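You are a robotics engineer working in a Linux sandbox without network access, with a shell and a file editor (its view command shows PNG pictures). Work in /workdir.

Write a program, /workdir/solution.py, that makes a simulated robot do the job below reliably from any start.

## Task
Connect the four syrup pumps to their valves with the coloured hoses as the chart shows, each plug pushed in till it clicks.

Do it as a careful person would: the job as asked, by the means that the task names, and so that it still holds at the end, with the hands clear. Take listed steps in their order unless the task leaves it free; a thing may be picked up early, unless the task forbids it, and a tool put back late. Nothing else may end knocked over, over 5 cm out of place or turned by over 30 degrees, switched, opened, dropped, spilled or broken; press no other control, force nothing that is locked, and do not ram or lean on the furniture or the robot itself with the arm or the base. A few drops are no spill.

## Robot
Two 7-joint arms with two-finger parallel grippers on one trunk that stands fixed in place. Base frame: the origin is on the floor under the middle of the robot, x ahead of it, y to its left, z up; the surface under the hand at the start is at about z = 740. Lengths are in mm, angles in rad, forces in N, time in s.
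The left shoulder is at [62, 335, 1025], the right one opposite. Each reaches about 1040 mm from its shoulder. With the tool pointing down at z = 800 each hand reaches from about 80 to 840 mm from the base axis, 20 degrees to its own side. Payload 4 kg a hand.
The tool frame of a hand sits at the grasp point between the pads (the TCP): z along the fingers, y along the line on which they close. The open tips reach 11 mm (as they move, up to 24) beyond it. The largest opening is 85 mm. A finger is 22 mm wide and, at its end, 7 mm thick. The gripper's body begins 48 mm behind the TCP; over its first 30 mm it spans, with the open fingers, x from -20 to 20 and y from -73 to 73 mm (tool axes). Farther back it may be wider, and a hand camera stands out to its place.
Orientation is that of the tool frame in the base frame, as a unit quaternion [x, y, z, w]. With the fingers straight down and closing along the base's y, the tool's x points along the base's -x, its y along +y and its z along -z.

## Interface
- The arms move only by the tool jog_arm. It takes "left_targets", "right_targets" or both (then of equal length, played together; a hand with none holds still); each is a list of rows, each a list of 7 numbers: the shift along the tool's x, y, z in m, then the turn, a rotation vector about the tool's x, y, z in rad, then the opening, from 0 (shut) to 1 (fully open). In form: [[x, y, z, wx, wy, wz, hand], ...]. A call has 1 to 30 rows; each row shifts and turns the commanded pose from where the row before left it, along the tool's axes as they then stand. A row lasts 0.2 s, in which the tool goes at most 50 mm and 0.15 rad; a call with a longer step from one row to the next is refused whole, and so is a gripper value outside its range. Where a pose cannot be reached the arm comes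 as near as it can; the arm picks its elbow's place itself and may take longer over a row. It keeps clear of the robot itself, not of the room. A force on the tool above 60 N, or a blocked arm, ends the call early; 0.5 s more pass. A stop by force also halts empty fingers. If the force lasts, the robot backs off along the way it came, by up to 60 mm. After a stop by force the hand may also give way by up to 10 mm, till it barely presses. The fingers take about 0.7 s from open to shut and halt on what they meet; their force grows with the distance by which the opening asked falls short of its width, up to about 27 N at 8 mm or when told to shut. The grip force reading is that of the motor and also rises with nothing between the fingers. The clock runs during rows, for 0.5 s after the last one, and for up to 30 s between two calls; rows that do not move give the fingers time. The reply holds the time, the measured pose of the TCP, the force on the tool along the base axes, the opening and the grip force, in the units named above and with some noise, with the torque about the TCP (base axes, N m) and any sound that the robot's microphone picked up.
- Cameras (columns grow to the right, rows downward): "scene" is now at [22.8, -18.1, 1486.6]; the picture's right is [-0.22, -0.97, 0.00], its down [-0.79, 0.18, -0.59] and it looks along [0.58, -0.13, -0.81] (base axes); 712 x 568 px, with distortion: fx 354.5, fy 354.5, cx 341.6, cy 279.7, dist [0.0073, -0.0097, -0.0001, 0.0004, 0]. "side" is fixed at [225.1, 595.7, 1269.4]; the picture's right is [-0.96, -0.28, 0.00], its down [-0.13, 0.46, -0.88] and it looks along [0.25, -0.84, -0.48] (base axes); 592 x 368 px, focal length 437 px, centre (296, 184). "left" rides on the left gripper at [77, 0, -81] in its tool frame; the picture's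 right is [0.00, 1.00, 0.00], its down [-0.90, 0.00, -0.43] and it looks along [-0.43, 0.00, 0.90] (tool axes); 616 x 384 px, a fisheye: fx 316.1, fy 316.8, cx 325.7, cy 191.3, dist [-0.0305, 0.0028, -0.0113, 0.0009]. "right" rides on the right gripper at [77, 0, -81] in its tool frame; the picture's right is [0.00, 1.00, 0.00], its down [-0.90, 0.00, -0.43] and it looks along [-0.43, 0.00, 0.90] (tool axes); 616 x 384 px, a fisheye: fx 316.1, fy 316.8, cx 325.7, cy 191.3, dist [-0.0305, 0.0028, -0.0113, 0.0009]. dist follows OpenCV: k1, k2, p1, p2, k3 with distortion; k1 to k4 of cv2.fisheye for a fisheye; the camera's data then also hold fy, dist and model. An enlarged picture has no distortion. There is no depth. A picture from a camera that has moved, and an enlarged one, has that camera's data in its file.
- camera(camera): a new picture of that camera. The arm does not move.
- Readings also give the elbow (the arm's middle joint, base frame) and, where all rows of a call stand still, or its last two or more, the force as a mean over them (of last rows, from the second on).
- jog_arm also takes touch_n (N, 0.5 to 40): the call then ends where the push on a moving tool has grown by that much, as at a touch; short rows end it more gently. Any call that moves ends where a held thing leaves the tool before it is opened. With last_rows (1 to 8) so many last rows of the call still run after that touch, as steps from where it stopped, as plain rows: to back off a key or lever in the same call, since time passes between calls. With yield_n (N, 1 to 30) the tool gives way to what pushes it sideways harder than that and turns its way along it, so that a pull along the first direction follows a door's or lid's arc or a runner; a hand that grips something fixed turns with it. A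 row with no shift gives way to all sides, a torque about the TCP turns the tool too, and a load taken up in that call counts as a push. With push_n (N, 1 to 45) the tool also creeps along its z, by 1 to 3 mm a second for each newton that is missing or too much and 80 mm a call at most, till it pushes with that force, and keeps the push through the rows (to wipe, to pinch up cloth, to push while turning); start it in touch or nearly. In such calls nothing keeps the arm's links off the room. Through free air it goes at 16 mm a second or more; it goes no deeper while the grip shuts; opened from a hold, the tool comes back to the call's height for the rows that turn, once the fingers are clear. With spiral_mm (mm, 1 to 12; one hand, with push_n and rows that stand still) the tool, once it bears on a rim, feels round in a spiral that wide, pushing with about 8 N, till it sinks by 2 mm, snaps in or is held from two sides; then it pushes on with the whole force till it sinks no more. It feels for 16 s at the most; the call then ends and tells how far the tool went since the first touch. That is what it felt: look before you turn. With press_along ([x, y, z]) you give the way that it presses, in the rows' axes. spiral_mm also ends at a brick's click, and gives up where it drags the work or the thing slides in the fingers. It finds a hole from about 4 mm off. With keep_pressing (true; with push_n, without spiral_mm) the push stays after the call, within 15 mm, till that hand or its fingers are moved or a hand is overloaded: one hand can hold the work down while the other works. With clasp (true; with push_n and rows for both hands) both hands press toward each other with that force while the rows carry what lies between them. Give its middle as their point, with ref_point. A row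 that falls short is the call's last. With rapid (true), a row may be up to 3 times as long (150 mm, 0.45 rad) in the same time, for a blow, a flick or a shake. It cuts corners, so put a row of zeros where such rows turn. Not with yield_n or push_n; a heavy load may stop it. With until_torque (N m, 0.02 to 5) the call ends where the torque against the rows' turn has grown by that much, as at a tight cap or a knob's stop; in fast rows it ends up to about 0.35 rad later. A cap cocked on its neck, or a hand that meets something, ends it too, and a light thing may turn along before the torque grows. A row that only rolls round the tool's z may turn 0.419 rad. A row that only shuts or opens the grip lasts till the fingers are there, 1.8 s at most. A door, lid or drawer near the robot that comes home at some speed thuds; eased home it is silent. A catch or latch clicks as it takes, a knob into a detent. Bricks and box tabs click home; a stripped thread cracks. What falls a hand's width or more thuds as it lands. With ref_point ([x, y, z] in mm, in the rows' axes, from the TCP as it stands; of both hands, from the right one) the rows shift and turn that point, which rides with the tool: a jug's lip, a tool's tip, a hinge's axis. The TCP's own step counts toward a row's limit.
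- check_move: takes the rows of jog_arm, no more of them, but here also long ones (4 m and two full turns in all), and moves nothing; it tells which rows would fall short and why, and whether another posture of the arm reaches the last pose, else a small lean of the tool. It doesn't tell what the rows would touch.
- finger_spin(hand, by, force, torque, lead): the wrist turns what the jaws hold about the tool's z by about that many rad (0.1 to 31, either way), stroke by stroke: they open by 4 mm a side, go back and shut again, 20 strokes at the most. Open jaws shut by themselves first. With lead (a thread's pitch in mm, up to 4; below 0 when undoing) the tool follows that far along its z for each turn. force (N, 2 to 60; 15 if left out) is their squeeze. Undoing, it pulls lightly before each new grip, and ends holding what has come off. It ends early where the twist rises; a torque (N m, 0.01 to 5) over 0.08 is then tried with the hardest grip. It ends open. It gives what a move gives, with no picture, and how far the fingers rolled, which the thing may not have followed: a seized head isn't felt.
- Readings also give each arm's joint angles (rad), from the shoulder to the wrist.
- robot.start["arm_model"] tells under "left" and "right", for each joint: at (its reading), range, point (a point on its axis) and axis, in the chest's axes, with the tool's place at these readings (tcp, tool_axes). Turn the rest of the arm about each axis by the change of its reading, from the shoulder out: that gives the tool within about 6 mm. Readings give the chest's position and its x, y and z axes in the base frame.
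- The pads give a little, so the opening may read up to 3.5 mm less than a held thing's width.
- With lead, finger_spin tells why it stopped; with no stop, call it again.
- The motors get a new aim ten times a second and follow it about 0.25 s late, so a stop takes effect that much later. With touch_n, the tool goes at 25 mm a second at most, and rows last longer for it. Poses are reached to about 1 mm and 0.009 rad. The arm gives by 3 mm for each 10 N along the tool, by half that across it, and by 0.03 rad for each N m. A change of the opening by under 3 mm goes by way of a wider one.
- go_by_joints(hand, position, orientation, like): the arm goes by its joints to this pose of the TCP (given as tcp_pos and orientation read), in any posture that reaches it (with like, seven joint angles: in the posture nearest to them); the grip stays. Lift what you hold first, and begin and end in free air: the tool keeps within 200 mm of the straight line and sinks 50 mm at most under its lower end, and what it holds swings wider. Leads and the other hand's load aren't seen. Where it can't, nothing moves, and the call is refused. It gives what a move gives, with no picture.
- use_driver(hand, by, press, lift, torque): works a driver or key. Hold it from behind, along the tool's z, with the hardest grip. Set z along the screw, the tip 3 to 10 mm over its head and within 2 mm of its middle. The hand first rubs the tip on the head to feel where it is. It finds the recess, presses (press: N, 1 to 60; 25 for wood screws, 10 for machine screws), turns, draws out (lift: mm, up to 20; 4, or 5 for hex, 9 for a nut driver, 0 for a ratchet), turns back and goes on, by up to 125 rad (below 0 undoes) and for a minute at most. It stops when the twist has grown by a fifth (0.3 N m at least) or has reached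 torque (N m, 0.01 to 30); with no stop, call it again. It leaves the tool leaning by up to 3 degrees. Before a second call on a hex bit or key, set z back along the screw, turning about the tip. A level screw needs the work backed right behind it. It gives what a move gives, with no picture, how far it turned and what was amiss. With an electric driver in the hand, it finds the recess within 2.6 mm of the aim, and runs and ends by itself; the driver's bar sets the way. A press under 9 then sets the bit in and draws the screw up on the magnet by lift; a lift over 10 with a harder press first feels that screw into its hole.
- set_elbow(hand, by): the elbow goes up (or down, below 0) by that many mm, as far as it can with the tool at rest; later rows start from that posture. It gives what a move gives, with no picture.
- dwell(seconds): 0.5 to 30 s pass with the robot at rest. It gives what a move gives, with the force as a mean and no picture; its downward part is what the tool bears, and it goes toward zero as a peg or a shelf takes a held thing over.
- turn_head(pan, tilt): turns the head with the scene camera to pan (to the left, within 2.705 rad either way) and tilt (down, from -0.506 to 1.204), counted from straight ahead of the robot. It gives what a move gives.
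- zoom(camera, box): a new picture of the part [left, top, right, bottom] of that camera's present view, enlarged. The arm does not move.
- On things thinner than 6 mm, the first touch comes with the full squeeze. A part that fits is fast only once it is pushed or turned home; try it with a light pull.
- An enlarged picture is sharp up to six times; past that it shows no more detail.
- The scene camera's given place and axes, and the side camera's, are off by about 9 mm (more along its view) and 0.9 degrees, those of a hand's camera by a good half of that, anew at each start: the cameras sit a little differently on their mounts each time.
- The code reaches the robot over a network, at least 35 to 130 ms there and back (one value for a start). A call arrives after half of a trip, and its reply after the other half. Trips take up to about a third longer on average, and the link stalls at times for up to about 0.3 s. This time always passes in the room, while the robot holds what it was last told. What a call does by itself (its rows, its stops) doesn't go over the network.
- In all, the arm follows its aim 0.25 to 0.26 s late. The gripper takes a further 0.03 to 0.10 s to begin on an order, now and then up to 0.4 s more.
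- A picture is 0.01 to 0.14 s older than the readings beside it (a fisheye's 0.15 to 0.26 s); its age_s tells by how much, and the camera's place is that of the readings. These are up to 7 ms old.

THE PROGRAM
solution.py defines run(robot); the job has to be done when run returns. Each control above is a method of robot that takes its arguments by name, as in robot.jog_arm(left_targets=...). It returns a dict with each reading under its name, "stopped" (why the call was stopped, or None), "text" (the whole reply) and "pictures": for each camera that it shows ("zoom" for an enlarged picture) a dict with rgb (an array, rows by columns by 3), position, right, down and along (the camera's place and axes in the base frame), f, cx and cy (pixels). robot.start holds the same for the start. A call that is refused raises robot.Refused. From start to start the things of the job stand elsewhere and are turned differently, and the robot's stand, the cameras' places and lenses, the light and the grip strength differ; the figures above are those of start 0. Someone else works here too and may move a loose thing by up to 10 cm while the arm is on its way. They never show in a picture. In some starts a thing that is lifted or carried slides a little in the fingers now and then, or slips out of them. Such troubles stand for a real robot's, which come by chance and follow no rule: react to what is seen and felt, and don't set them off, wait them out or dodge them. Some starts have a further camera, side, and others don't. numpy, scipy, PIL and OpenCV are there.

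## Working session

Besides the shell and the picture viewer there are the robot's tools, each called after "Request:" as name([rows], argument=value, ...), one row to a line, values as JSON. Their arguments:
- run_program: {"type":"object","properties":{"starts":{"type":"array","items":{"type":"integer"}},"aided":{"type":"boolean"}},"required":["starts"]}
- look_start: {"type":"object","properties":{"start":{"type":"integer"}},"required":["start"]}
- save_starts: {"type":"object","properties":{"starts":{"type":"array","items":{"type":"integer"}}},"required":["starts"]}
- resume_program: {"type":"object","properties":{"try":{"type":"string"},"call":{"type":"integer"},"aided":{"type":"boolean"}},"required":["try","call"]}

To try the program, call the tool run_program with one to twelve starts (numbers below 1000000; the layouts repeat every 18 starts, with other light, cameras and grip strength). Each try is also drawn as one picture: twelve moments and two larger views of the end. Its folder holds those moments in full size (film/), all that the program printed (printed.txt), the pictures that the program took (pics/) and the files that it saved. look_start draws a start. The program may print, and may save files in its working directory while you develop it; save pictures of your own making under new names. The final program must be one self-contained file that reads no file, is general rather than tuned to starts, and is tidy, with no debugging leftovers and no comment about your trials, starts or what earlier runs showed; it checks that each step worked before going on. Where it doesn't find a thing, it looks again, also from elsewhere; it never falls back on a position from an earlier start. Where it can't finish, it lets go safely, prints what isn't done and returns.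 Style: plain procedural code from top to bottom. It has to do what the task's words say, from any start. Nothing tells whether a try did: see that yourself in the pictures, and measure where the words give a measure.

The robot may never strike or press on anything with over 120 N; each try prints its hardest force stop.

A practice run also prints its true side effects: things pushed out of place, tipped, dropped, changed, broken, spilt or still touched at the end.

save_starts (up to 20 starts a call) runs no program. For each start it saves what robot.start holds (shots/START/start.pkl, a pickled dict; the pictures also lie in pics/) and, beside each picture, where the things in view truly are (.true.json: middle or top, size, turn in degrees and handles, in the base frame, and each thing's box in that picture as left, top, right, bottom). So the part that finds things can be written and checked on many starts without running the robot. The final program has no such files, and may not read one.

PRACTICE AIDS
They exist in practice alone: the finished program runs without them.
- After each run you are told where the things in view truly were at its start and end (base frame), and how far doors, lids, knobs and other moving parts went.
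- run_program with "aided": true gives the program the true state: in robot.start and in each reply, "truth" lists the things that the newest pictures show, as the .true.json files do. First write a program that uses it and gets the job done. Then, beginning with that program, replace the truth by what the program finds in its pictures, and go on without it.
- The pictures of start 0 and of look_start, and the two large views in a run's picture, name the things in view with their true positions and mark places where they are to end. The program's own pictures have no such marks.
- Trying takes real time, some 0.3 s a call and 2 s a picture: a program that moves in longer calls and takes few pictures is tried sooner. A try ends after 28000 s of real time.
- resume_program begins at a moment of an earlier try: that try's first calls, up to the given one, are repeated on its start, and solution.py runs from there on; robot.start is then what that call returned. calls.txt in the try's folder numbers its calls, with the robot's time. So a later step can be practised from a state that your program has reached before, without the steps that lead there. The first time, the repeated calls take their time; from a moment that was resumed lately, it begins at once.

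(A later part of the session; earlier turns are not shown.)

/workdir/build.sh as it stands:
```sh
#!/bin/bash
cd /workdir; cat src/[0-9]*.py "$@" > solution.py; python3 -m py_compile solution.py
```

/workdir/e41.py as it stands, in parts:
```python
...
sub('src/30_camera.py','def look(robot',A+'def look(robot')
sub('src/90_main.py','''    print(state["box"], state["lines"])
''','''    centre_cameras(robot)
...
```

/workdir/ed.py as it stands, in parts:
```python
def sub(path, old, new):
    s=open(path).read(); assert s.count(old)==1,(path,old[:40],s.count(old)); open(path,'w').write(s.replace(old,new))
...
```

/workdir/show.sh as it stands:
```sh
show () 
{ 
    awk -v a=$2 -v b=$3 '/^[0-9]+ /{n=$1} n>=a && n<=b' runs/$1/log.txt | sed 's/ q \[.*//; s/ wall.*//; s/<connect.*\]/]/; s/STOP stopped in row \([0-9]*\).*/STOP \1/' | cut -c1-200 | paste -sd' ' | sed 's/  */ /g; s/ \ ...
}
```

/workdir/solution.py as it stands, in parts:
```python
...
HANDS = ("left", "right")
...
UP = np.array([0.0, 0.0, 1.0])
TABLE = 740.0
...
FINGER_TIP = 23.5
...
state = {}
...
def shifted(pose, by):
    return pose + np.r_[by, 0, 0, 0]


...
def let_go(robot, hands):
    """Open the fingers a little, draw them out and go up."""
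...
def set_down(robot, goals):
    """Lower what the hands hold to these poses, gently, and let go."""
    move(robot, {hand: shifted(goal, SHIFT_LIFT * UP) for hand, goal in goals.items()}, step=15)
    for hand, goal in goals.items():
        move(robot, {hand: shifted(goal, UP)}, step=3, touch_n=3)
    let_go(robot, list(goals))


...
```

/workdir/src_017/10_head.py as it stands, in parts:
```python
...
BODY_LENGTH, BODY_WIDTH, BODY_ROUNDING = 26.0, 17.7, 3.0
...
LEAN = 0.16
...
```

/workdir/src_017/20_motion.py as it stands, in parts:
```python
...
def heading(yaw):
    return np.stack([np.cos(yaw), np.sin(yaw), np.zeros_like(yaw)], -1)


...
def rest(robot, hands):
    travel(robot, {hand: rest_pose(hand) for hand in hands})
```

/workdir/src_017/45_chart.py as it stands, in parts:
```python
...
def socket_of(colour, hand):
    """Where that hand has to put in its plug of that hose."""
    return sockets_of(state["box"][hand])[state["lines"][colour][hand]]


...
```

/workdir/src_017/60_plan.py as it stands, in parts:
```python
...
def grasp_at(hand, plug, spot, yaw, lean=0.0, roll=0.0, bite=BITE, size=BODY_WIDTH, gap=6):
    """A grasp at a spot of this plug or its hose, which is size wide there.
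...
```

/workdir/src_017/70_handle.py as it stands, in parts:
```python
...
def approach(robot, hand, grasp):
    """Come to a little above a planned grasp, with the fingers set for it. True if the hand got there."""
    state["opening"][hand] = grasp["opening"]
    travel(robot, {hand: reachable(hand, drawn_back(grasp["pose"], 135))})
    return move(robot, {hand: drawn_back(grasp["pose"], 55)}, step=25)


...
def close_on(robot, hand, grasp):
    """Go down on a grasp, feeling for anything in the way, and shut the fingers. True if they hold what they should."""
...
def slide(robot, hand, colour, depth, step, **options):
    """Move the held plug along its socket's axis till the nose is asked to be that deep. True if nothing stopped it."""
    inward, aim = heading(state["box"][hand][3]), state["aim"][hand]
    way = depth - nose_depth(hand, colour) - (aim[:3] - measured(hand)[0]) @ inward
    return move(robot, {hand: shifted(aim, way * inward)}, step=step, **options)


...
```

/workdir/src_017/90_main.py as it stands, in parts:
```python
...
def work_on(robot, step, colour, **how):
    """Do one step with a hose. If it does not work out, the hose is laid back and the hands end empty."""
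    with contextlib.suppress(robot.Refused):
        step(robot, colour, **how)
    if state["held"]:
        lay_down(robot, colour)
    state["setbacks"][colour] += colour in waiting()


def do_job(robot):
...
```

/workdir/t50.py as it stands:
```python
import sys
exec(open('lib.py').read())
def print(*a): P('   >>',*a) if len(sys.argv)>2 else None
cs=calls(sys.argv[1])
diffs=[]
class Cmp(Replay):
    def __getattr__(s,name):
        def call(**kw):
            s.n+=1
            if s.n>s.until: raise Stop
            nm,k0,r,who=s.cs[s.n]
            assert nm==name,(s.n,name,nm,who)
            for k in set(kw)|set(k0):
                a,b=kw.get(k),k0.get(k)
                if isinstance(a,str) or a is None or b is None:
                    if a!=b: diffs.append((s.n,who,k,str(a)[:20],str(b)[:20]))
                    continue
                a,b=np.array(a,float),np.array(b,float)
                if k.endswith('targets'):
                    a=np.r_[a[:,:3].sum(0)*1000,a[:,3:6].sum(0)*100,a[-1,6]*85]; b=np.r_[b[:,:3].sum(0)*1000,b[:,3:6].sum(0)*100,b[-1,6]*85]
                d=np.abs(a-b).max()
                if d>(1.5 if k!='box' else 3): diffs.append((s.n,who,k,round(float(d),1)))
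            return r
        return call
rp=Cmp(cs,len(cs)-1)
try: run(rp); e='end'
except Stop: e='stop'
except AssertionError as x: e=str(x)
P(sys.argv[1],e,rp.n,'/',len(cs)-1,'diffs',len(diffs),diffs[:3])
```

Request:
run_program(starts=[302,308,309,311,312,313])

```text
start 302: the program ran to its end; ended at 563 s after 330 calls; force stops 0; side effects: none; picture: runs/017_start302/film.png
truly, at the start (base frame, mm): brown hose middle [353.0, -75.0, 745.0]; brown plug middle [343.0, 184.0, 749.0], turned 2.0 degrees; brown plug middle [363.0, -333.0, 749.0], turned -178.0 degrees; yellow hose middle [534.0, -234.0, 745.0]; yellow plug middle [542.0, 25.0, 749.0], turned -2.0 degrees; yellow plug middle [527.0, -493.0, 749.0], turned 178.0 degrees; green hose middle [432.0, -82.0, 745.0]; green plug middle [464.0, 175.0, 749.0], turned -7.0 degrees; green plug middle [400.0, -339.0, 749.0], turned 173.0 degrees; red hose middle [433.0, -150.0, 747.0]; red plug middle [429.0, 108.0, 749.0], turned -1.0 degrees; red plug middle [416.0, -410.0, 749.0], turned 178.0 degrees
truly, at the end (base frame, mm): brown hose middle [466.0, -119.0, 775.0]; brown plug middle [584.0, 45.0, 785.0], turned -89.0 degrees; brown plug middle [584.0, -260.0, 785.0], turned -90.0 degrees; yellow hose middle [482.0, -198.0, 766.0]; yellow plug middle [583.0, -11.0, 785.0], turned -87.0 degrees; yellow plug middle [584.0, -369.0, 785.0], turned -92.0 degrees; green hose middle [480.0, -251.0, 776.0]; green plug middle [583.0, -65.0, 785.0], turned -88.0 degrees; green plug middle [584.0, -424.0, 785.0], turned -92.0 degrees; red hose middle [452.0, -232.0, 764.0]; red plug middle [583.0, -120.0, 785.0], turned -91.0 degrees; red plug middle [584.0, -315.0,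 785.0], turned -89.0 degrees; thumb nut middle [480.0, 436.0, 832.0], turned -90.0 degrees; clamp plate middle [480.0, 500.0, 820.0], turned -90.0 degrees; scrap tray middle [550.0, 300.0, 754.0], turned -90.0 degrees; leaflet middle [764.0, 500.0, 873.0], turned -90.0 degrees
All four hoses are connected.

start 308: the program ran to its end; ended at 380 s after 246 calls; force stops 0; side effects: none; picture: runs/017_start308/film.png
truly, at the start (base frame, mm): brown hose middle [337.0, 4.0, 745.0]; brown plug middle [385.0, 259.0, 749.0], turned -11.0 degrees; brown plug middle [288.0, -250.0, 749.0], turned 169.0 degrees; yellow hose middle [459.0, -31.0, 745.0]; yellow plug middle [489.0, 226.0, 749.0], turned -7.0 degrees; yellow plug middle [433.0, -288.0, 749.0], turned 176.0 degrees; green hose middle [355.0, -138.0, 747.0]; green plug middle [350.0, 121.0, 750.0], turned 2.0 degrees; green plug middle [355.0, -397.0, 749.0], turned -180.0 degrees; red hose middle [417.0, -113.0, 745.0]; red plug middle [413.0, 146.0, 749.0], turned 1.0 degrees; red plug middle [419.0, -372.0, 749.0], turned -179.0 degrees; hose chart middle [764.0, -133.0, 873.0], turned -91.0 degrees
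truly, at the end (base frame, mm): brown hose middle [416.0, -19.0, 774.0]; brown plug middle [534.0, 145.0, 785.0], turned -89.0 degrees; brown plug middle [534.0, -160.0, 785.0], turned -91.0 degrees; yellow hose middle [433.0, -98.0, 765.0]; yellow plug middle [533.0, 89.0, 785.0], turned -87.0 degrees; yellow plug middle [534.0, -269.0, 785.0], turned -92.0 degrees; green hose middle [430.0, -150.0, 775.0]; green plug middle [534.0, 35.0, 785.0], turned -89.0 degrees; green plug middle [534.0, -324.0, 785.0], turned -92.0 degrees; red hose middle [403.0, -135.0, 763.0]; red plug middle [533.0, -20.0, 785.0], turned -90.0 degrees; red plug middle [534.0, -215.0, 785.0], turned -89.0 degrees; thumb nut middle [430.0, 536.0, 832.0], turned -90.0 degrees; scrap tray middle [500.0, 400.0, 754.0], turned -90.0 degrees; clamp plate middle [430.0, 600.0, 820.0], turned -90.0 degrees
All four hoses are connected.

start 309: the program ran to its end; ended at 364 s after 235 calls; force stops 0; side effects: none; picture: runs/017_start309/film.png
truly, at the start (base frame, mm): brown hose middle [577.0, -28.0, 757.0]; brown plug middle [529.0, 227.0, 750.0], turned -85.0 degrees; brown plug middle [668.0, -271.0, 749.0], turned 115.0 degrees; yellow hose middle [606.0, -92.0, 745.0]; yellow plug middle [620.0, 167.0, 749.0], turned -3.0 degrees; yellow plug middle [591.0, -350.0, 749.0], turned 177.0 degrees; green hose middle [427.0, -122.0, 745.0]; green plug middle [414.0, 137.0, 749.0], turned 3.0 degrees; green plug middle [441.0, -380.0, 749.0], turned -177.0 degrees; red hose middle [456.0, 9.0, 745.0]; red plug middle [395.0, 261.0, 749.0], turned 13.0 degrees; red plug middle [516.0, -243.0, 749.0], turned -167.0 degrees
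truly, at the end (base frame, mm): brown hose middle [568.0, -18.0, 765.0]; brown plug middle [684.0, 145.0, 785.0], turned -89.0 degrees; brown plug middle [684.0, -160.0, 785.0], turned -91.0 degrees; yellow hose middle [582.0, -97.0, 766.0]; yellow plug middle [684.0, 89.0, 785.0], turned -88.0 degrees; yellow plug middle [683.0, -269.0, 785.0], turned -93.0 degrees; green hose middle [579.0, -150.0, 778.0]; green plug middle [684.0, 35.0, 785.0], turned -89.0 degrees; green plug middle [684.0, -324.0, 785.0], turned -92.0 degrees; red hose middle [552.0, -133.0, 766.0]; red plug middle [684.0, -20.0, 785.0], turned -90.0 degrees; red plug middle [684.0, -215.0, 785.0], turned -90.0 degrees; thumb nut middle [580.0, 536.0, 832.0], turned -90.0 degrees; water valve middle [580.0, 568.0, 795.0], turned -90.0 degrees; clamp plate middle [580.0, 600.0, 820.0], turned -90.0 degrees; scrap tray middle [650.0, 400.0, 754.0], turned -90.0 degrees
All four hoses are connected.

start 311: the program ran to its end; ended at 636 s after 368 calls; force stops 0; side effects: none; picture: runs/017_start311/film.png
truly, at the start (base frame, mm): brown hose middle [442.0, -18.0, 745.0]; brown plug middle [410.0, 238.0, 749.0], turned 4.0 degrees; brown plug middle [446.0, -279.0, 749.0], turned -176.0 degrees; yellow hose middle [584.0, 7.0, 748.0]; yellow plug middle [522.0, 260.0, 749.0], turned 10.0 degrees; yellow plug middle [660.0, -240.0, 750.0], turned -163.0 degrees; green hose middle [429.0, -140.0, 745.0]; green plug middle [428.0, 122.0, 749.0], turned 4.0 degrees; green plug middle [466.0, -395.0, 749.0], turned -175.0 degrees; red hose middle [596.0, -123.0, 745.0]; red plug middle [679.0, 123.0, 749.0], turned -19.0 degrees; red plug middle [517.0, -369.0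, 749.0], turned 163.0 degrees
truly, at the end (base frame, mm): brown hose middle [565.0, -19.0, 776.0]; brown plug middle [684.0, 145.0, 785.0], turned -90.0 degrees; brown plug middle [684.0, -160.0, 785.0], turned -91.0 degrees; yellow hose middle [582.0, -97.0, 767.0]; yellow plug middle [684.0, 89.0, 785.0], turned -88.0 degrees; yellow plug middle [683.0, -269.0, 785.0], turned -93.0 degrees; green hose middle [578.0, -152.0, 775.0]; green plug middle [683.0, 34.0, 785.0], turned -87.0 degrees; green plug middle [683.0, -324.0, 785.0], turned -93.0 degrees; red hose middle [553.0, -101.0, 767.0]; red plug middle [683.0, -20.0, 785.0], turned 90.0 degrees; red plug middle [683.0, -215.0, 785.0], turned 90.0 degrees; thumb nut middle [580.0, 536.0, 832.0], turned -90.0 degrees; water valve middle [580.0, 568.0, 795.0], turned -90.0 degrees; clamp plate middle [580.0, 600.0, 820.0], turned -90.0 degrees; scrap tray middle [650.0, 400.0, 754.0], turned -90.0 degrees
All four hoses are connected.

start 312: the program ran to its end; ended at 575 s after 346 calls; force stops 0; side effects: none; picture: runs/017_start312/film.png
truly, at the start (base frame, mm): brown hose middle [534.0, -29.0, 745.0]; brown plug middle [502.0, 228.0, 749.0], turned 7.0 degrees; brown plug middle [566.0, -286.0, 749.0], turned -173.0 degrees; yellow hose middle [590.0, -52.0, 745.0]; yellow plug middle [545.0, 204.0, 749.0], turned 10.0 degrees; yellow plug middle [638.0, -306.0, 749.0], turned -168.0 degrees; green hose middle [431.0, -118.0, 745.0]; green plug middle [446.0, 141.0, 749.0], turned -3.0 degrees; green plug middle [417.0, -377.0, 749.0], turned 177.0 degrees; red hose middle [612.0, -117.0, 750.0]; red plug middle [623.0, 145.0, 749.0], turned 1.0 degrees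; red plug middle [600.0, -375.0, 749.0], turned 180.0 degrees
truly, at the end (base frame, mm): brown hose middle [568.0, -68.0, 762.0]; brown plug middle [684.0, 95.0, 785.0], turned -89.0 degrees; brown plug middle [684.0, -209.0, 785.0], turned -91.0 degrees; yellow hose middle [582.0, -147.0, 770.0]; yellow plug middle [684.0, 40.0, 785.0], turned -88.0 degrees; yellow plug middle [684.0, -319.0, 785.0], turned -92.0 degrees; green hose middle [579.0, -200.0, 780.0]; green plug middle [683.0, -15.0, 785.0], turned -88.0 degrees; green plug middle [684.0, -374.0, 785.0], turned -92.0 degrees; red hose middle [551.0, -175.0, 771.0]; red plug middle [684.0, -70.0, 785.0], turned -171.0 degrees; red plug middle [684.0, -265.0, 785.0], turned 123.0 degrees; thumb nut middle [580.0, 486.0, 832.0], turned -90.0 degrees; clamp plate middle [580.0, 550.0, 820.0], turned -90.0 degrees; water valve middle [580.0, 518.0, 795.0], turned -90.0 degrees; clogged valve middle [580.0, 582.0, 795.0], turned -90.0 degrees
All four hoses are connected.

start 313: the program ran to its end; ended at 567 s after 352 calls; force stops 0; side effects: none; picture: runs/017_start313/film.png
truly, at the start (base frame, mm): brown hose middle [367.0, -141.0, 745.0]; brown plug middle [368.0, 119.0, 749.0], turned 0.0 degrees; brown plug middle [364.0, -399.0, 749.0], turned 180.0 degrees; yellow hose middle [547.0, -209.0, 745.0]; yellow plug middle [556.0, 50.0, 749.0], turned -2.0 degrees; yellow plug middle [537.0, -468.0, 749.0], turned 178.0 degrees; green hose middle [308.0, -131.0, 745.0]; green plug middle [294.0, 128.0, 749.0], turned 3.0 degrees; green plug middle [322.0, -389.0, 749.0], turned -177.0 degrees; red hose middle [428.0, -233.0, 745.0]; red plug middle [481.0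, 21.0, 749.0], turned -12.0 degrees; red plug middle [375.0, -486.0, 749.0], turned 168.0 degrees
truly, at the end (base frame, mm): brown hose middle [467.0, -119.0, 770.0]; brown plug middle [583.0, 45.0, 785.0], turned -89.0 degrees; brown plug middle [584.0, -260.0, 785.0], turned -91.0 degrees; yellow hose middle [483.0, -197.0, 766.0]; yellow plug middle [584.0, -10.0, 785.0], turned -88.0 degrees; yellow plug middle [584.0, -369.0, 785.0], turned -92.0 degrees; green hose middle [479.0, -251.0, 777.0]; green plug middle [583.0, -65.0, 785.0], turned -88.0 degrees; green plug middle [584.0, -424.0, 785.0], turned -92.0 degrees; red hose middle [453.0, -234.0, 764.0]; red plug middle [584.0, -120.0, 785.0], turned -90.0 degrees; red plug middle [583.0, -315.0, 785.0], turned -90.0 degrees; thumb nut middle [480.0, 436.0, 832.0], turned -90.0 degrees; clamp plate middle [480.0, 500.0, 820.0], turned -90.0 degrees; water valve middle [480.0, 468.0, 795.0], turned -90.0 degrees; scrap tray middle [550.0, 300.0, 754.0], turned -90.0 degrees
All four hoses are connected.
```

```bash
cd /workdir && for d in runs/017*; do echo "== $d"; grep -h '^>>' $d/log.txt | grep -v clicked | cut -c1-120; grep -h HEARD $d/log.txt | sort | uniq -c | cut -c1-110; grep -A3 'take_posture<travel' $d/log.txt | grep -v '^--' | cut -c1-190; done
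```

```text
== runs/017_start302
>> All four hoses are connected.
      8      HEARD snap
182 go_by_joints [take_posture<travel<survey<do_job] {'hand': 'right'} wall 487
     316.7 r [419.8, -349.6, 1070.1] ylr -11 -0 -0 F [-1.0, -0.3, -0.2] w 18.2 g 0.0 q [-0.7, 0.19, -0.78, 1.63, 0.14, 1.38, 2.85]
183 jog_arm [move<travel<survey<do_job]  wall 489
     318.9 r [359.0, -341.6, 1167.7] ylr -3 0 0 F [0.0, 0.9, 0.3] w 18.2 g 0.0 q [-1.63, 0.09, -1.67, 1.48, 0.08, 1.67, 3.06]
205 go_by_joints [take_posture<travel<hover<shift_end] {'hand': 'right'} wall 544
     360.8 r [420.2, -350.3, 1070.2] ylr -11 0 0 F [-0.6, -1.1, -0.6] w 18.2 g 0.0 q [-0.74, 0.2, -0.82, 1.63, 0.14, 1.38, 2.84]
206 jog_arm [move<travel<hover<shift_end]  wall 546
     364.0 r [300.8, -384.7, 898.9] ylr -93 9 -0 F [-0.1, 0.6, 0.0] w 18.2 g 0.0 q [-0.59, 0.14, -0.62, 2.32, 0.36, 0.76, 1.22]
268 go_by_joints [take_posture<travel<hover<shift_end] {'hand': 'right'} wall 807
     460.3 r [419.9, -349.4, 1070.1] ylr -11 0 0 F [-0.8, -0.3, 0.6] w 27.7 g 0.2 q [-0.72, 0.19, -0.8, 1.63, 0.14, 1.38, 2.85]
269 jog_arm [move<travel<hover<shift_end]  wall 809
     463.7 r [277.3, -287.1, 900.5] ylr -99 9 0 F [0.1, 0.0, 0.1] w 27.7 g 0.0 q [-0.18, 0.13, -0.62, 2.33, 0.28, 0.82, 0.78]
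== runs/017_start308
>> All four hoses are connected.
      8      HEARD snap
202 go_by_joints [take_posture<travel<hover<connect] {'hand': 'right'} wall 533
     313.9 r [419.8, -349.8, 1069.7] ylr -12 -0 0 F [0.2, 0.0, -0.2] w 27.8 g 0.1 q [-0.72, 0.2, -0.8, 1.62, 0.14, 1.38, 2.84]
203 jog_arm [move<travel<hover<connect]  wall 535
     317.2 r [289.5, -242.3, 899.7] ylr -100 9 0 F [-0.3, 0.3, 0.9] w 27.8 g 0.1 q [0.11, 0.19, -0.47, 2.25, 0.27, 0.86, 0.62]
== runs/017_start309
>> All four hoses are connected.
      8      HEARD snap
== runs/017_start311
>> All four hoses are connected.
      8      HEARD snap
== runs/017_start312
>> All four hoses are connected.
      8      HEARD snap
== runs/017_start313
>> The red hose goes back on the table; a plug has slipped from the fingers.
>> The red hose goes back on the table; a plug has slipped from the fingers.
>> All four hoses are connected.
      8      HEARD snap
```

View /workdir/runs/017_start312/film.png

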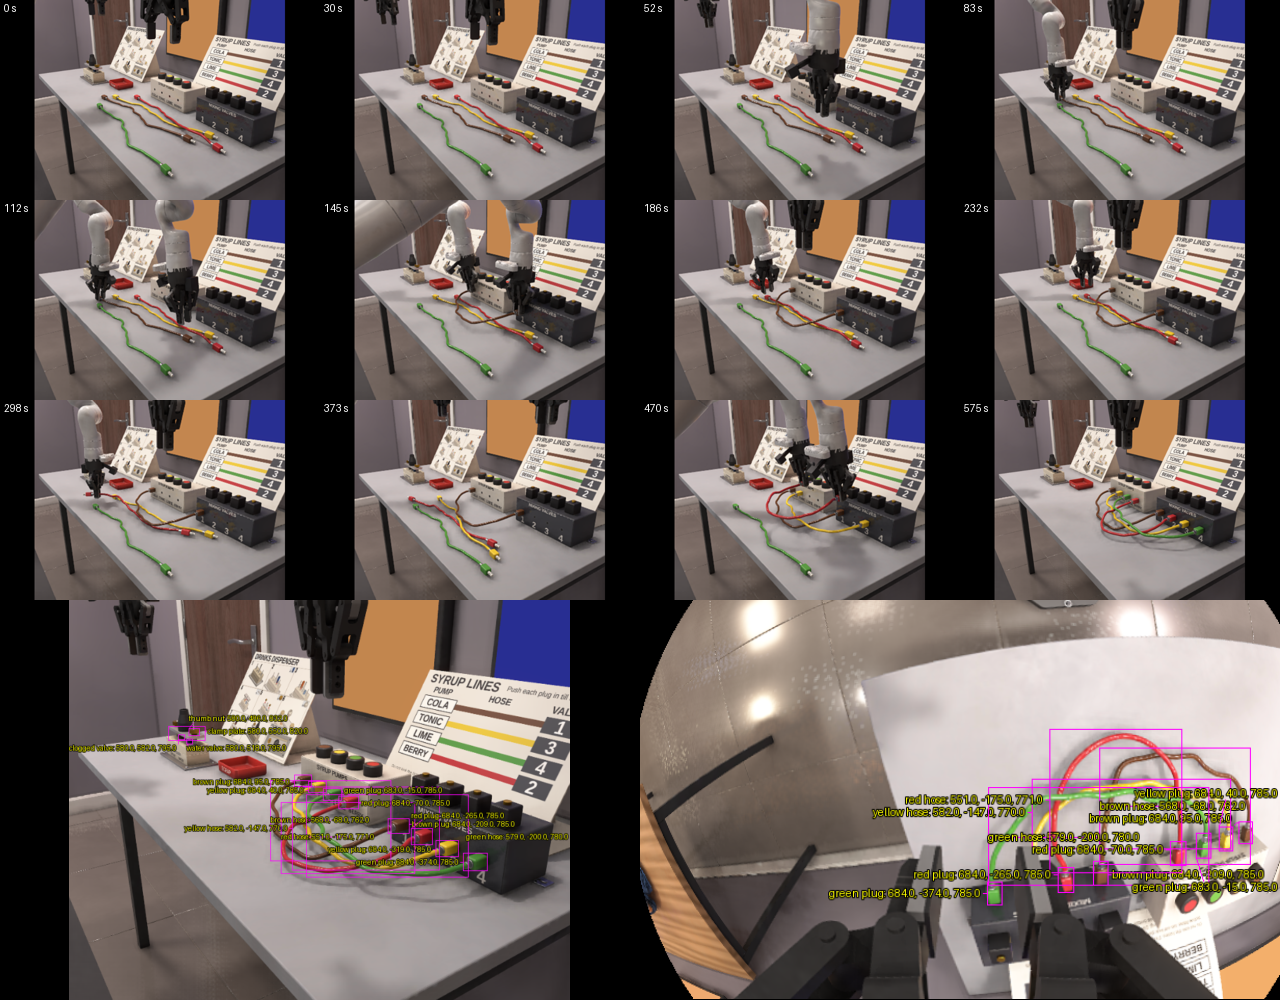

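```bash
cd /workdir && python3 - <<'EOF'
from ed import *
sub('src/90_main.py','''        if state["held"]:
            let_go(robot, HANDS)
''','''        if state["held"]:
            aim = state["aim"]
            set_down(robot, {hand: shifted(aim[hand], (TABLE + FINGER_TIP + 3 - aim[hand][2]) * UP)
                             for hand in state["held"]})
''')
EOF
./build.sh && python3 - <<'EOF'
import ast, collections, re
src=open('/workdir/solution.py').read(); t=ast.parse(src)
loads=collections.Counter(n.id for n in ast.walk(t) if isinstance(n,ast.Name) and isinstance(n.ctx,ast.Load))
top=[]
for n in t.body:
    if isinstance(n,ast.FunctionDef): top.append(n.name)
    elif isinstance(n,ast.Assign): top+= [m.id for x in n.targets for m in ast.walk(x) if isinstance(m,ast.Name)]
    elif isinstance(n,(ast.Import,ast.ImportFrom)): top+=[(a.asname or a.name) for a in n.names]
print('unused top:',[x for x in top if not loads[x]], 'dups', [k for k,v in collections.Counter(top).items() if v>1])
import builtins
for f in t.body:
    if isinstance(f,ast.FunctionDef):
        st={n.id for n in ast.walk(f) if isinstance(n,ast.Name) and isinstance(n.ctx,ast.Store)}|{a.arg for n in ast.walk(f) if isinstance(n,ast.arguments) for a in n.args+([n.kwarg] if n.kwarg else [])}|{n.name for n in ast.walk(f) if isinstance(n,(ast.FunctionDef,ast.ExceptHandler)) and n is not f and n.name}
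        ld={n.id for n in ast.walk(f) if isinstance(n,ast.Name) and isinstance(n.ctx,ast.Load)}
        un=st-ld-{'_'}; undefined=ld-st-set(top)-set(dir(builtins)); shadow=st&set(top)
        if un or undefined or shadow: print(f.name,'unused',un,'undefined',undefined,'shadow',shadow)
print([l.strip() for l in src.split('\n') if 'print(' in l or 'open(' in l or 'truth' in l])
print(max(len(l) for l in src.split('\n')))
EOF
python3 t50.py runs/017_start313 v; python3 t50.py runs/017_start302
```

```text
unused top: ['run'] dups []
['print(f"The {colour} hose goes back on the table" + ("; a plug has slipped from the fingers." if lost else "."))', 'print(f"The {colour} hose has clicked in at both ends.")', 'print(f"The {colour} hose is not fully in.")', 'print("All four hoses are connected.")', 'print(f"Not done: {trouble}. Hoses not connected: {\', \'.join(waiting()) or \'none, but one may be loose\'}.")']
120
   >> The red hose goes back on the table; a plug has slipped from the fingers.
   >> The red hose goes back on the table; a plug has slipped from the fingers.
   >> The yellow hose has clicked in at both ends.
   >> The red hose has clicked in at both ends.
   >> The brown hose has clicked in at both ends.
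   >> The green hose has clicked in at both ends.
   >> All four hoses are connected.
runs/017_start313 end 352 / 352 diffs 0 []
runs/017_start302 end 330 / 330 diffs 0 []
```

```bash
cd /workdir && cat > dev_loose.py <<'EOF'


_find_loose = find_loose
_once = []
def find_loose(robot):
    if not _once:
        _once.append(1)
        full = state["box"]["left"][0] > 650
        colour, hand = ("green", "right") if full else ("yellow", "left")
        rest(robot, HANDS)
        yaw = state["box"][hand][3]
        plug = np.r_[socket_of(colour, hand) - (2 + BODY_LENGTH / 2) * heading(yaw), yaw]
        grasp = grasp_at(hand, plug, plug[:3] - 5 * heading(yaw), yaw, LEAN)
        ok = approach(robot, hand, grasp) and close_on(robot, hand, grasp)
        print("{test grip", ok, colour, hand, full)
        slide(robot, hand, colour, -25 if full else 3, 3)
        if full:
            set_down(robot, {hand: shifted(state["aim"][hand], -35 * UP)})
        else:
            let_go(robot, [hand])
    r = _find_loose(robot)
    print("{loose", r)
    return r
EOF
./build.sh dev_loose.py dev_log.py && cp -r src src_018
```

```text
(no output)
```

Request:
run_program(starts=[309,308])

```text
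start 309: the program ran to its end; ended at 682 s after 418 calls; force stops 0; side effects: none; picture: runs/018_start309/film.png
truly, at the start (base frame, mm): brown hose middle [577.0, -28.0, 757.0]; brown plug middle [529.0, 227.0, 750.0], turned -85.0 degrees; brown plug middle [668.0, -271.0, 749.0], turned 115.0 degrees; yellow hose middle [606.0, -92.0, 745.0]; yellow plug middle [620.0, 167.0, 749.0], turned -3.0 degrees; yellow plug middle [591.0, -350.0, 749.0], turned 177.0 degrees; green hose middle [427.0, -122.0, 745.0]; green plug middle [414.0, 137.0, 749.0], turned 3.0 degrees; green plug middle [441.0, -380.0, 749.0], turned -177.0 degrees; red hose middle [456.0, 9.0, 745.0]; red plug middle [395.0, 261.0, 749.0], turned 13.0 degrees; red plug middle [516.0, -243.0, 749.0], turned -167.0 degrees
truly, at the end (base frame, mm): brown hose middle [568.0, -19.0, 764.0]; brown plug middle [684.0, 145.0, 785.0], turned -89.0 degrees; brown plug middle [684.0, -160.0, 785.0], turned -92.0 degrees; yellow hose middle [582.0, -97.0, 766.0]; yellow plug middle [684.0, 89.0, 785.0], turned -88.0 degrees; yellow plug middle [682.0, -269.0, 785.0], turned -93.0 degrees; green hose middle [579.0, -150.0, 777.0]; green plug middle [684.0, 35.0, 785.0], turned -88.0 degrees; green plug middle [684.0, -324.0, 785.0], turned -92.0 degrees; red hose middle [552.0, -133.0, 765.0]; red plug middle [684.0, -20.0, 785.0], turned -91.0 degrees; red plug middle [683.0, -215.0, 785.0], turned -90.0 degrees; thumb nut middle [580.0, 536.0, 832.0], turned -90.0 degrees; water valve middle [580.0, 568.0, 795.0], turned -90.0 degrees; clamp plate middle [580.0, 600.0, 820.0], turned -90.0 degrees; scrap tray middle [650.0, 400.0, 754.0], turned -90.0 degrees
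{test grip True green right True
{loose ('green', {'left': np.float64(3.3999999999997073)})
{loose None
{loose None
All four hoses are connected.

start 308: the program ran to its end; ended at 438 s after 285 calls; force stops 0; side effects: none; picture: runs/018_start308/film.png
truly, at the start (base frame, mm): brown hose middle [337.0, 4.0, 745.0]; brown plug middle [385.0, 259.0, 749.0], turned -11.0 degrees; brown plug middle [288.0, -250.0, 749.0], turned 169.0 degrees; yellow hose middle [459.0, -31.0, 745.0]; yellow plug middle [489.0, 226.0, 749.0], turned -7.0 degrees; yellow plug middle [433.0, -288.0, 749.0], turned 176.0 degrees; green hose middle [355.0, -138.0, 747.0]; green plug middle [350.0, 121.0, 750.0], turned 2.0 degrees; green plug middle [355.0, -397.0, 749.0], turned -180.0 degrees; red hose middle [417.0, -113.0, 745.0]; red plug middle [413.0, 146.0, 749.0], turned 1.0 degrees; red plug middle [419.0, -372.0, 749.0], turned -179.0 degrees; hose chart middle [764.0, -133.0, 873.0], turned -91.0 degrees
truly, at the end (base frame, mm): brown hose middle [416.0, -19.0, 774.0]; brown plug middle [534.0, 145.0, 785.0], turned -89.0 degrees; brown plug middle [533.0, -160.0, 785.0], turned -91.0 degrees; yellow hose middle [433.0, -97.0, 765.0]; yellow plug middle [534.0, 90.0, 785.0], turned -88.0 degrees; yellow plug middle [534.0, -269.0, 785.0], turned -92.0 degrees; green hose middle [429.0, -151.0, 775.0]; green plug middle [533.0, 35.0, 785.0], turned -88.0 degrees; green plug middle [534.0, -324.0, 785.0], turned -92.0 degrees; red hose middle [404.0, -135.0, 763.0]; red plug middle [534.0, -20.0, 785.0], turned -90.0 degrees; red plug middle [534.0, -215.0, 785.0], turned -90.0 degrees; thumb nut middle [430.0, 536.0, 832.0],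 turned -90.0 degrees; scrap tray middle [500.0, 400.0, 754.0], turned -90.0 degrees; clamp plate middle [430.0, 600.0, 820.0], turned -90.0 degrees
{test grip True yellow left False
{loose ('yellow', {'left': np.float64(11.99999999999983), 'right': np.float64(1.7999999999996845)})
{loose None
All four hoses are connected.
```

```bash
cd /workdir && for d in runs/018*; do echo == $d; grep -B3 -n 'HEARD\|^>>' $d/log.txt | grep -E 'HEARD|>>|jog_arm' | awk '/HEARD|>>/{print prev " || " $0} {prev=$0}' | cut -c1-170; done; ls runs/018_start309 runs/018_start309/film; cat runs/018_start309/printed.txt | head -5
```

```text
== runs/018_start308
137-76 jog_arm [move<slide<press_home<push_in] {'touch_n': 24} wall 205 || 139:     HEARD snap
152-83 jog_arm [move<slide<press_home<push_in] {'touch_n': 24} wall 228 || 154:     HEARD snap
168-89 jog_arm [move<let_go<plug_in<connect]  wall 239 || 171:>> The yellow hose has clicked in at both ends.
223-117 jog_arm [move<slide<press_home<push_in] {'touch_n': 24} wall 321 || 225:     HEARD snap
238-124 jog_arm [move<slide<press_home<push_in] {'touch_n': 24} wall 345 || 240:     HEARD snap
254-130 jog_arm [move<let_go<plug_in<connect]  wall 360 || 257:>> The red hose has clicked in at both ends.
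341-175 jog_arm [move<slide<press_home<push_in] {'touch_n': 24} wall 503 || 343:     HEARD snap
356-182 jog_arm [move<slide<press_home<push_in] {'touch_n': 24} wall 530 || 358:     HEARD snap
372-188 jog_arm [move<let_go<plug_in<connect]  wall 542 || 375:>> The green hose has clicked in at both ends.
433-219 jog_arm [move<slide<press_home<push_in] {'touch_n': 24} wall 628 || 435:     HEARD snap
449-226 jog_arm [move<slide<press_home<push_in] {'touch_n': 24} wall 653 || 451:     HEARD snap
465-232 jog_arm [move<let_go<plug_in<connect]  wall 664 || 468:>> The brown hose has clicked in at both ends.
480-238 jog_arm [set_grip<close_on<find_loose<do_job]  wall 674 || 482:>> {test grip True yellow left False
482:>> {test grip True yellow left False || 503:>> {loose ('yellow', {'left': np.float64(11.99999999999983), 'right': np.float64(1.7999999999996845)})
503:>> {loose ('yellow', {'left': np.float64(11.99999999999983), 'right': np.float64(1.7999999999996845)}) || 504:>> The yellow hose is not fully in.
528-260 jog_arm [move<slide<reconnect<work_on]  wall 720 || 530:     HEARD pop
531-261 jog_arm [move<slide<reconnect<work_on]  wall 731 || 533:     HEARD pop
546-267 jog_arm [move<slide<press_home<push_in] {'touch_n': 24} wall 762 || 548:     HEARD snap
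562-274 jog_arm [move<slide<press_home<push_in] {'touch_n': 24} wall 790 || 564:     HEARD snap
578-280 jog_arm [move<let_go<plug_in<reconnect]  wall 802 || 581:>> The yellow hose has clicked in at both ends.
581:>> The yellow hose has clicked in at both ends. || 590:>> {loose None
591-285 jog_arm [move<travel<rest]  wall 812 || 594:>> All four hoses are connected.
== runs/018_start309
226-122 jog_arm [move<slide<press_home<push_in] {'touch_n': 24} wall 332 || 228:     HEARD snap
242-129 jog_arm [move<slide<press_home<push_in] {'touch_n': 24} wall 355 || 244:     HEARD snap
258-135 jog_arm [move<let_go<plug_in<connect]  wall 368 || 261:>> The yellow hose has clicked in at both ends.
313-163 jog_arm [move<slide<press_home<push_in] {'touch_n': 24} wall 462 || 315:     HEARD snap
329-170 jog_arm [move<slide<press_home<push_in] {'touch_n': 24} wall 493 || 331:     HEARD snap
345-176 jog_arm [move<let_go<plug_in<connect]  wall 506 || 348:>> The brown hose has clicked in at both ends.
462-238 jog_arm [move<carry<bring_over<connect]  wall 639 || 465:     HEARD thud
465:     HEARD thud || 466:>> The red hose goes back on the table; a plug has slipped from the fingers.
542-278 jog_arm [move<slide<press_home<push_in] {'touch_n': 24} wall 751 || 544:     HEARD snap
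558-285 jog_arm [feel_for_socket<push_in<plug_in<connect] {'push_n': 12, 'spiral_mm': 6} wall 798 || 561:     HEARD snap
578-292 jog_arm [move<let_go<plug_in<connect]  wall 811 || 581:>> The red hose has clicked in at both ends.
633-320 jog_arm [move<slide<press_home<push_in] {'touch_n': 24} wall 903 || 635:     HEARD snap
649-327 jog_arm [move<slide<press_home<push_in] {'touch_n': 24} wall 932 || 651:     HEARD snap
665-333 jog_arm [move<let_go<plug_in<connect]  wall 944 || 668:>> The green hose has clicked in at both ends.
680-339 jog_arm [set_grip<close_on<find_loose<do_job]  wall 955 || 682:>> {test grip True green right True
683-340 jog_arm [move<slide<find_loose<do_job]  wall 964 || 685:     HEARD pop
706-350 jog_arm [move<travel<gaps_at_sockets<find_loose]  wall 1007 || 709:     HEARD thud
709:     HEARD thud || 711:>> {loose ('green', {'left': np.float64(3.3999999999997073)})
711:>> {loose ('green', {'left': np.float64(3.3999999999997073)}) || 712:>> The green hose is not fully in.
726-358 jog_arm [move<slide<reconnect<work_on]  wall 1028 || 728:     HEARD pop
728:     HEARD pop || 729:>> The green hose goes back on the table.
729:>> The green hose goes back on the table. || 761:>> {loose None
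813-400 jog_arm [move<slide<press_home<push_in] {'touch_n': 24} wall 1165 || 815:     HEARD snap
828-407 jog_arm [move<slide<press_home<push_in] {'touch_n': 24} wall 1191 || 830:     HEARD snap
844-413 jog_arm [move<let_go<plug_in<connect]  wall 1203 || 847:>> The green hose has clicked in at both ends.
847:>> The green hose has clicked in at both ends. || 857:>> {loose None
858-418 jog_arm [move<travel<rest]  wall 1214 || 861:>> All four hoses are connected.
runs/018_start309:
calls.pkl
calls.txt
film
film.png
log.txt
pics
printed.txt
solution.py

runs/018_start309/film:
00_0s.png
01_26s.png
02_67s.png
03_92s.png
04_123s.png
05_162s.png
06_233s.png
07_288s.png
08_359s.png
09_445s.png
10_615s.png
11_682s.png
{test grip True green right True
{loose ('green', {'left': np.float64(3.3999999999997073)})
{loose None
{loose None
All four hoses are connected.
```

```bash
cd /workdir && . ./show.sh; sed -n '478,490p;522,580p' runs/018_start308/log.txt | sed 's/ q \[.*//' | cut -c1-150
```

```text
237 jog_arm [move<close_on<find_loose<do_job] {'touch_n': 4} wall 671
     365.4 l [517.8, 89.6, 801.2] ylr -0 9 0 F [0.3, 0.1, -0.4] w 29.8 g 0.0
238 jog_arm [set_grip<close_on<find_loose<do_job]  wall 674
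     366.9 l [517.7, 89.8, 801.2] ylr 0 9 -0 F [0.2, 0.3, 0.1] w 18.6 g 27.4
>> {test grip True yellow left False
239 jog_arm [move<slide<find_loose<do_job]  wall 677
     368.5 l [508.6, 90.2, 801.2] ylr 0 10 -0 F [3.0, -0.3, 0.5] w 18.2 g 26.8
240 jog_arm [set_grip<let_go<find_loose<do_job]  wall 679
     369.9 l [506.9, 89.2, 801.4] ylr -0 9 -0 F [-0.3, -0.8, -0.1] w 27.8 g 0.6
241 jog_arm [move<let_go<find_loose<do_job]  wall 681
     371.4 l [502.4, 90.3, 831.1] ylr -0 9 -0 F [-0.3, 0.3, 0.9] w 27.8 g 0.1
242 jog_arm [move<let_go<find_loose<do_job]  wall 682
     372.8 l [486.4, 90.1, 928.5] ylr -0 9 -0 F [-0.4, -1.1, -0.6] w 27.8 g 0.0
257 jog_arm [move<close_on<reconnect<work_on]  wall 708
     394.0 r [513.5, -270.2, 827.9] ylr 0 9 0 F [-1.2, -0.6, -0.1] w 30.0 g 0.1
258 jog_arm [move<close_on<reconnect<work_on] {'touch_n': 4} wall 711
     396.6 r [517.4, -269.9, 802.3] ylr 0 9 0 F [-0.2, 0.3, -0.2] w 30.0 g 0.0
259 jog_arm [set_grip<close_on<reconnect<work_on]  wall 714
     398.2 r [517.1, -269.5, 802.3] ylr -0 9 0 F [-0.8, 2.0, 0.4] w 17.9 g 26.8
260 jog_arm [move<slide<reconnect<work_on]  wall 720
     400.3 l [487.4, 89.4, 802.6] ylr -0 9 -0 F [0.1, -1.2, -0.1] w 18.4 g 27.1
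     HEARD pop
261 jog_arm [move<slide<reconnect<work_on]  wall 731
     403.3 r [488.1, -270.2, 801.6] ylr -0 9 0 F [-0.2, 0.2, -0.2] w 17.9 g 25.8
     HEARD pop
262 zoom [look<inspect_held<line_up<push_in] {'camera': 'left', 'box': [277, 280, 374, 344]} wall 732
263 jog_arm [move<carry<line_up<push_in]  wall 738
     404.8 l [502.6, 89.9, 805.2] ylr -0 2 0 F [-0.1, -1.3, -0.5] w 17.9 g 26.9
264 jog_arm [move<slide<push_in<plug_in] {'touch_n': 6} wall 743
     406.1 l [504.3, 89.5, 806.6] ylr -0 1 0 F [-1.2, -0.6, 1.2] w 17.9 g 26.5
     STOP stopped in row 4 (left hand): the force on the tool changed by as much as was asked; the commanded pose now lies on the row's line, as far a
265 jog_arm [feel_for_socket<push_in<plug_in<reconnect] {'push_n': 12, 'spiral_mm': 6} wall 754
     409.6 l [515.3, 89.6, 808.8] ylr 1 -0 -0 F [-0.7, -0.7, 0.2] w 17.9 g 26.5
     STOP stopped in row 3 (left hand): it sank and bears again, or is held from two sides; the commanded pose is now the measured one
     ['the left tool went since the first touch: [10.5, 0.0, 2.5]']
266 jog_arm [move<feel_for_socket<push_in<plug_in]  wall 756
     410.5 l [514.5, 90.0, 807.7] ylr 0 1 -0 F [-1.5, 0.0, -1.0] w 17.9 g 26.2
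267 jog_arm [move<slide<press_home<push_in] {'touch_n': 24} wall 762
     412.7 l [519.7, 89.8, 807.8] ylr -0 1 0 F [-15.1, 3.2, 3.9] w 17.9 g 26.4
     HEARD snap
268 jog_arm [move<slide<press_home<push_in]  wall 766
     414.5 l [519.4, 89.9, 807.4] ylr 0 1 -0 F [2.9, -0.7, -0.2] w 17.9 g 26.8
269 jog_arm [move<slide<press_home<push_in] {'touch_n': 3} wall 768
     416.1 l [519.4, 89.8, 807.4] ylr 0 2 -0 F [0.5, 0.0, -0.7] w 17.9 g 26.9
     STOP stopped in row 5 (left hand): the force on the tool changed by as much as was asked; the commanded pose now lies on the row's line, as far a
270 jog_arm [move<slide<press_home<push_in]  wall 771
     417.0 l [519.4, 90.0, 807.6] ylr -0 1 -0 F [2.3, -0.5, -0.9] w 17.9 g 27.2
271 zoom [look<inspect_held<line_up<push_in] {'camera': 'right', 'box': [277, 281, 374, 344]} wall 772
272 jog_arm [move<carry<line_up<push_in]  wall 777
     418.7 r [498.7, -270.2, 802.3] ylr -0 8 0 F [-0.3, 0.2, -0.3] w 17.9 g 26.3
273 jog_arm [move<slide<push_in<plug_in] {'touch_n': 6} wall 784
     420.7 r [509.3, -269.7, 803.1] ylr -0 8 0 F [3.0, 1.6, 0.1] w 17.9 g 26.2
     STOP stopped in row 7 (right hand): the force on the tool changed by as much as was asked; the commanded pose now lies on the row's line, as far 
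274 jog_arm [move<slide<press_home<push_in] {'touch_n': 24} wall 790
     423.1 r [517.1, -269.6, 803.1] ylr -0 8 0 F [-10.1, 0.6, 5.8] w 17.9 g 26.3
     HEARD snap
275 jog_arm [move<slide<press_home<push_in]  wall 793
     424.8 r [516.9, -269.6, 802.7] ylr -0 8 0 F [3.8, 0.3, 1.3] w 17.9 g 27.1
276 jog_arm [move<slide<press_home<push_in] {'touch_n': 3} wall 796
     426.3 r [516.8, -269.5, 802.6] ylr -0 9 0 F [0.5, 0.7, 0.6] w 17.9 g 26.4
     STOP stopped in row 4 (right hand): the force on the tool changed by as much as was asked; the commanded pose now lies on the row's line, as far 
277 jog_arm [move<slide<press_home<push_in]  wall 798
     427.2 r [516.9, -269.7, 802.7] ylr -0 8 0 F [2.5, 0.8, 2.7] w 17.9 g 27.1
278 jog_arm [set_grip<let_go<plug_in<reconnect]  wall 800
     428.6 l [519.4, 89.9, 807.5] ylr 0 2 -0 F [0.5, 0.6, -0.5] w 27.9 g 0.1
     428.6 r [516.3, -269.9, 802.0] ylr -0 8 0 F [-0.1, 0.6, -0.5] w 27.8 g 0.1
279 jog_arm [move<let_go<plug_in<reconnect]  wall 801
     429.9 l [518.7, 90.7, 837.5] ylr 0 2 -0 F [0.1, -1.0, -0.4] w 27.9 g 0.0
     429.9 r [512.4, -269.4, 831.8] ylr -0 8 0 F [0.7, -0.3, -0.5] w 27.8 g 0.2
280 jog_arm [move<let_go<plug_in<reconnect]  wall 802
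     431.3 l [515.4, 91.0, 930.2] ylr 0 2 -0 F [0.7, -0.4, 0.3] w 27.9 g 0.0
     431.3 r [498.1, -269.2, 928.7] ylr -0 8 0 F [0.9, -0.8, -0.7] w 27.8 g 0.1
```

```bash
cd /workdir && sed -n '228,261p' runs/018_start309/log.txt | sed 's/ q \[.*//' | cut -c1-150
```

```text
     HEARD snap
123 jog_arm [move<slide<press_home<push_in]  wall 335
     207.7 l [670.9, 90.0, 804.4] ylr -0 5 0 F [0.2, -0.3, -2.6] w 18.0 g 40.4
124 jog_arm [move<slide<press_home<push_in] {'touch_n': 3} wall 337
     208.9 l [670.8, 90.0, 804.4] ylr -0 5 0 F [0.3, -1.1, 0.5] w 18.0 g 40.5
     STOP stopped in row 3 (left hand): the force on the tool changed by as much as was asked; the commanded pose now lies on the row's line, as far a
125 jog_arm [move<slide<press_home<push_in]  wall 338
     209.9 l [670.8, 90.0, 804.3] ylr -0 5 0 F [2.3, -1.2, -1.3] w 18.0 g 41.3
126 zoom [look<inspect_held<line_up<push_in] {'camera': 'right', 'box': [277, 275, 374, 340]} wall 341
127 jog_arm [move<carry<line_up<push_in]  wall 344
     211.4 r [648.9, -269.0, 803.1] ylr -1 9 -0 F [-0.3, 0.8, -0.6] w 18.2 g 41.0
128 jog_arm [move<slide<push_in<plug_in] {'touch_n': 6} wall 349
     213.5 r [659.0, -269.3, 803.9] ylr -1 9 -0 F [1.8, 1.0, 0.5] w 18.2 g 41.0
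     STOP stopped in row 7 (right hand): the force on the tool changed by as much as was asked; the commanded pose now lies on the row's line, as far 
129 jog_arm [move<slide<press_home<push_in] {'touch_n': 24} wall 355
     215.9 r [666.3, -269.1, 804.5] ylr -1 9 -0 F [-9.3, -2.0, 6.4] w 18.2 g 41.4
     HEARD snap
130 jog_arm [move<slide<press_home<push_in]  wall 359
     217.6 r [666.1, -269.1, 804.1] ylr -1 10 -0 F [4.2, 0.0, 1.6] w 18.2 g 40.4
131 jog_arm [move<slide<press_home<push_in] {'touch_n': 3} wall 361
     219.1 r [665.9, -269.2, 804.0] ylr -1 10 -0 F [1.5, -0.4, 0.9] w 18.2 g 40.6
     STOP stopped in row 4 (right hand): the force on the tool changed by as much as was asked; the commanded pose now lies on the row's line, as far 
132 jog_arm [move<slide<press_home<push_in]  wall 363
     220.0 r [666.0, -269.4, 804.1] ylr -1 10 0 F [2.9, -0.5, 2.5] w 18.2 g 40.8
133 jog_arm [set_grip<let_go<plug_in<connect]  wall 366
     221.4 l [670.8, 90.0, 804.3] ylr -0 5 0 F [-0.8, 0.1, 0.8] w 27.6 g 0.1
     221.4 r [665.1, -269.2, 802.8] ylr -1 10 0 F [0.0, -0.3, 0.3] w 28.8 g 0.1
134 jog_arm [move<let_go<plug_in<connect]  wall 367
     223.0 l [668.0, 89.5, 834.4] ylr -0 5 0 F [0.0, 0.1, 0.6] w 27.6 g 0.0
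     223.0 r [660.8, -268.9, 832.8] ylr -1 10 0 F [0.6, 0.2, -0.2] w 28.8 g 0.1
135 jog_arm [move<let_go<plug_in<connect]  wall 368
     224.4 l [658.0, 89.5, 932.0] ylr -0 5 0 F [-0.3, -0.2, -0.2] w 27.6 g 0.1
     224.4 r [644.6, -267.9, 928.7] ylr -1 9 0 F [1.1, 0.5, -1.1] w 28.8 g 0.1
>> The yellow hose has clicked in at both ends.
```

```bash
cd /workdir && cat > t51.py <<'EOF'
import re,sys,glob,numpy as np
rows=[]
for d in sys.argv[1:]:
    L=open(d+'/log.txt').read().split('\n')
    calls=[]
    for l in L:
        if re.match(r'\d+ ',l): calls.append([l])
        elif calls: calls[-1].append(l)
    for i,c in enumerate(calls):
        if 'press_home' in c[0] and "'touch_n': 3" in c[0]:
            out=[]
            for k in (i-2,i-1,i,i+1):
                m=re.search(r'\[([-\d.]+), [-\d.]+, [-\d.]+\] ylr .* F \[([-\d.]+),',calls[k][1]); out+=[float(m.group(1)),float(m.group(2))]
            x0=out[0]; rows.append([out[1],out[2]-x0,out[3],out[4]-x0,out[5],out[6]-x0,out[7]])
r=np.array(rows); np.set_printoptions(precision=1,suppress=True)
print(len(r),'cols: Fsnap | dx F relax | dx F pull | dx F final'); print(np.percentile(r,[0,10,50,90,100],axis=0))
EOF
python3 t51.py runs/016* runs/017*
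```

```text
144 cols: Fsnap | dx F relax | dx F pull | dx F final
[[-23.5  -0.7  -2.3  -0.7  -1.4  -0.7  -1. ]
 [-16.2  -0.2  -0.9  -0.3  -0.7  -0.3  -0.1]
 [-11.9  -0.2   1.8  -0.2   0.2  -0.2   1.6]
 [ -9.6  -0.1   3.5  -0.1   1.   -0.1   3. ]
 [ -0.1   0.2   5.7   0.2   1.9   0.2   4.2]]
```

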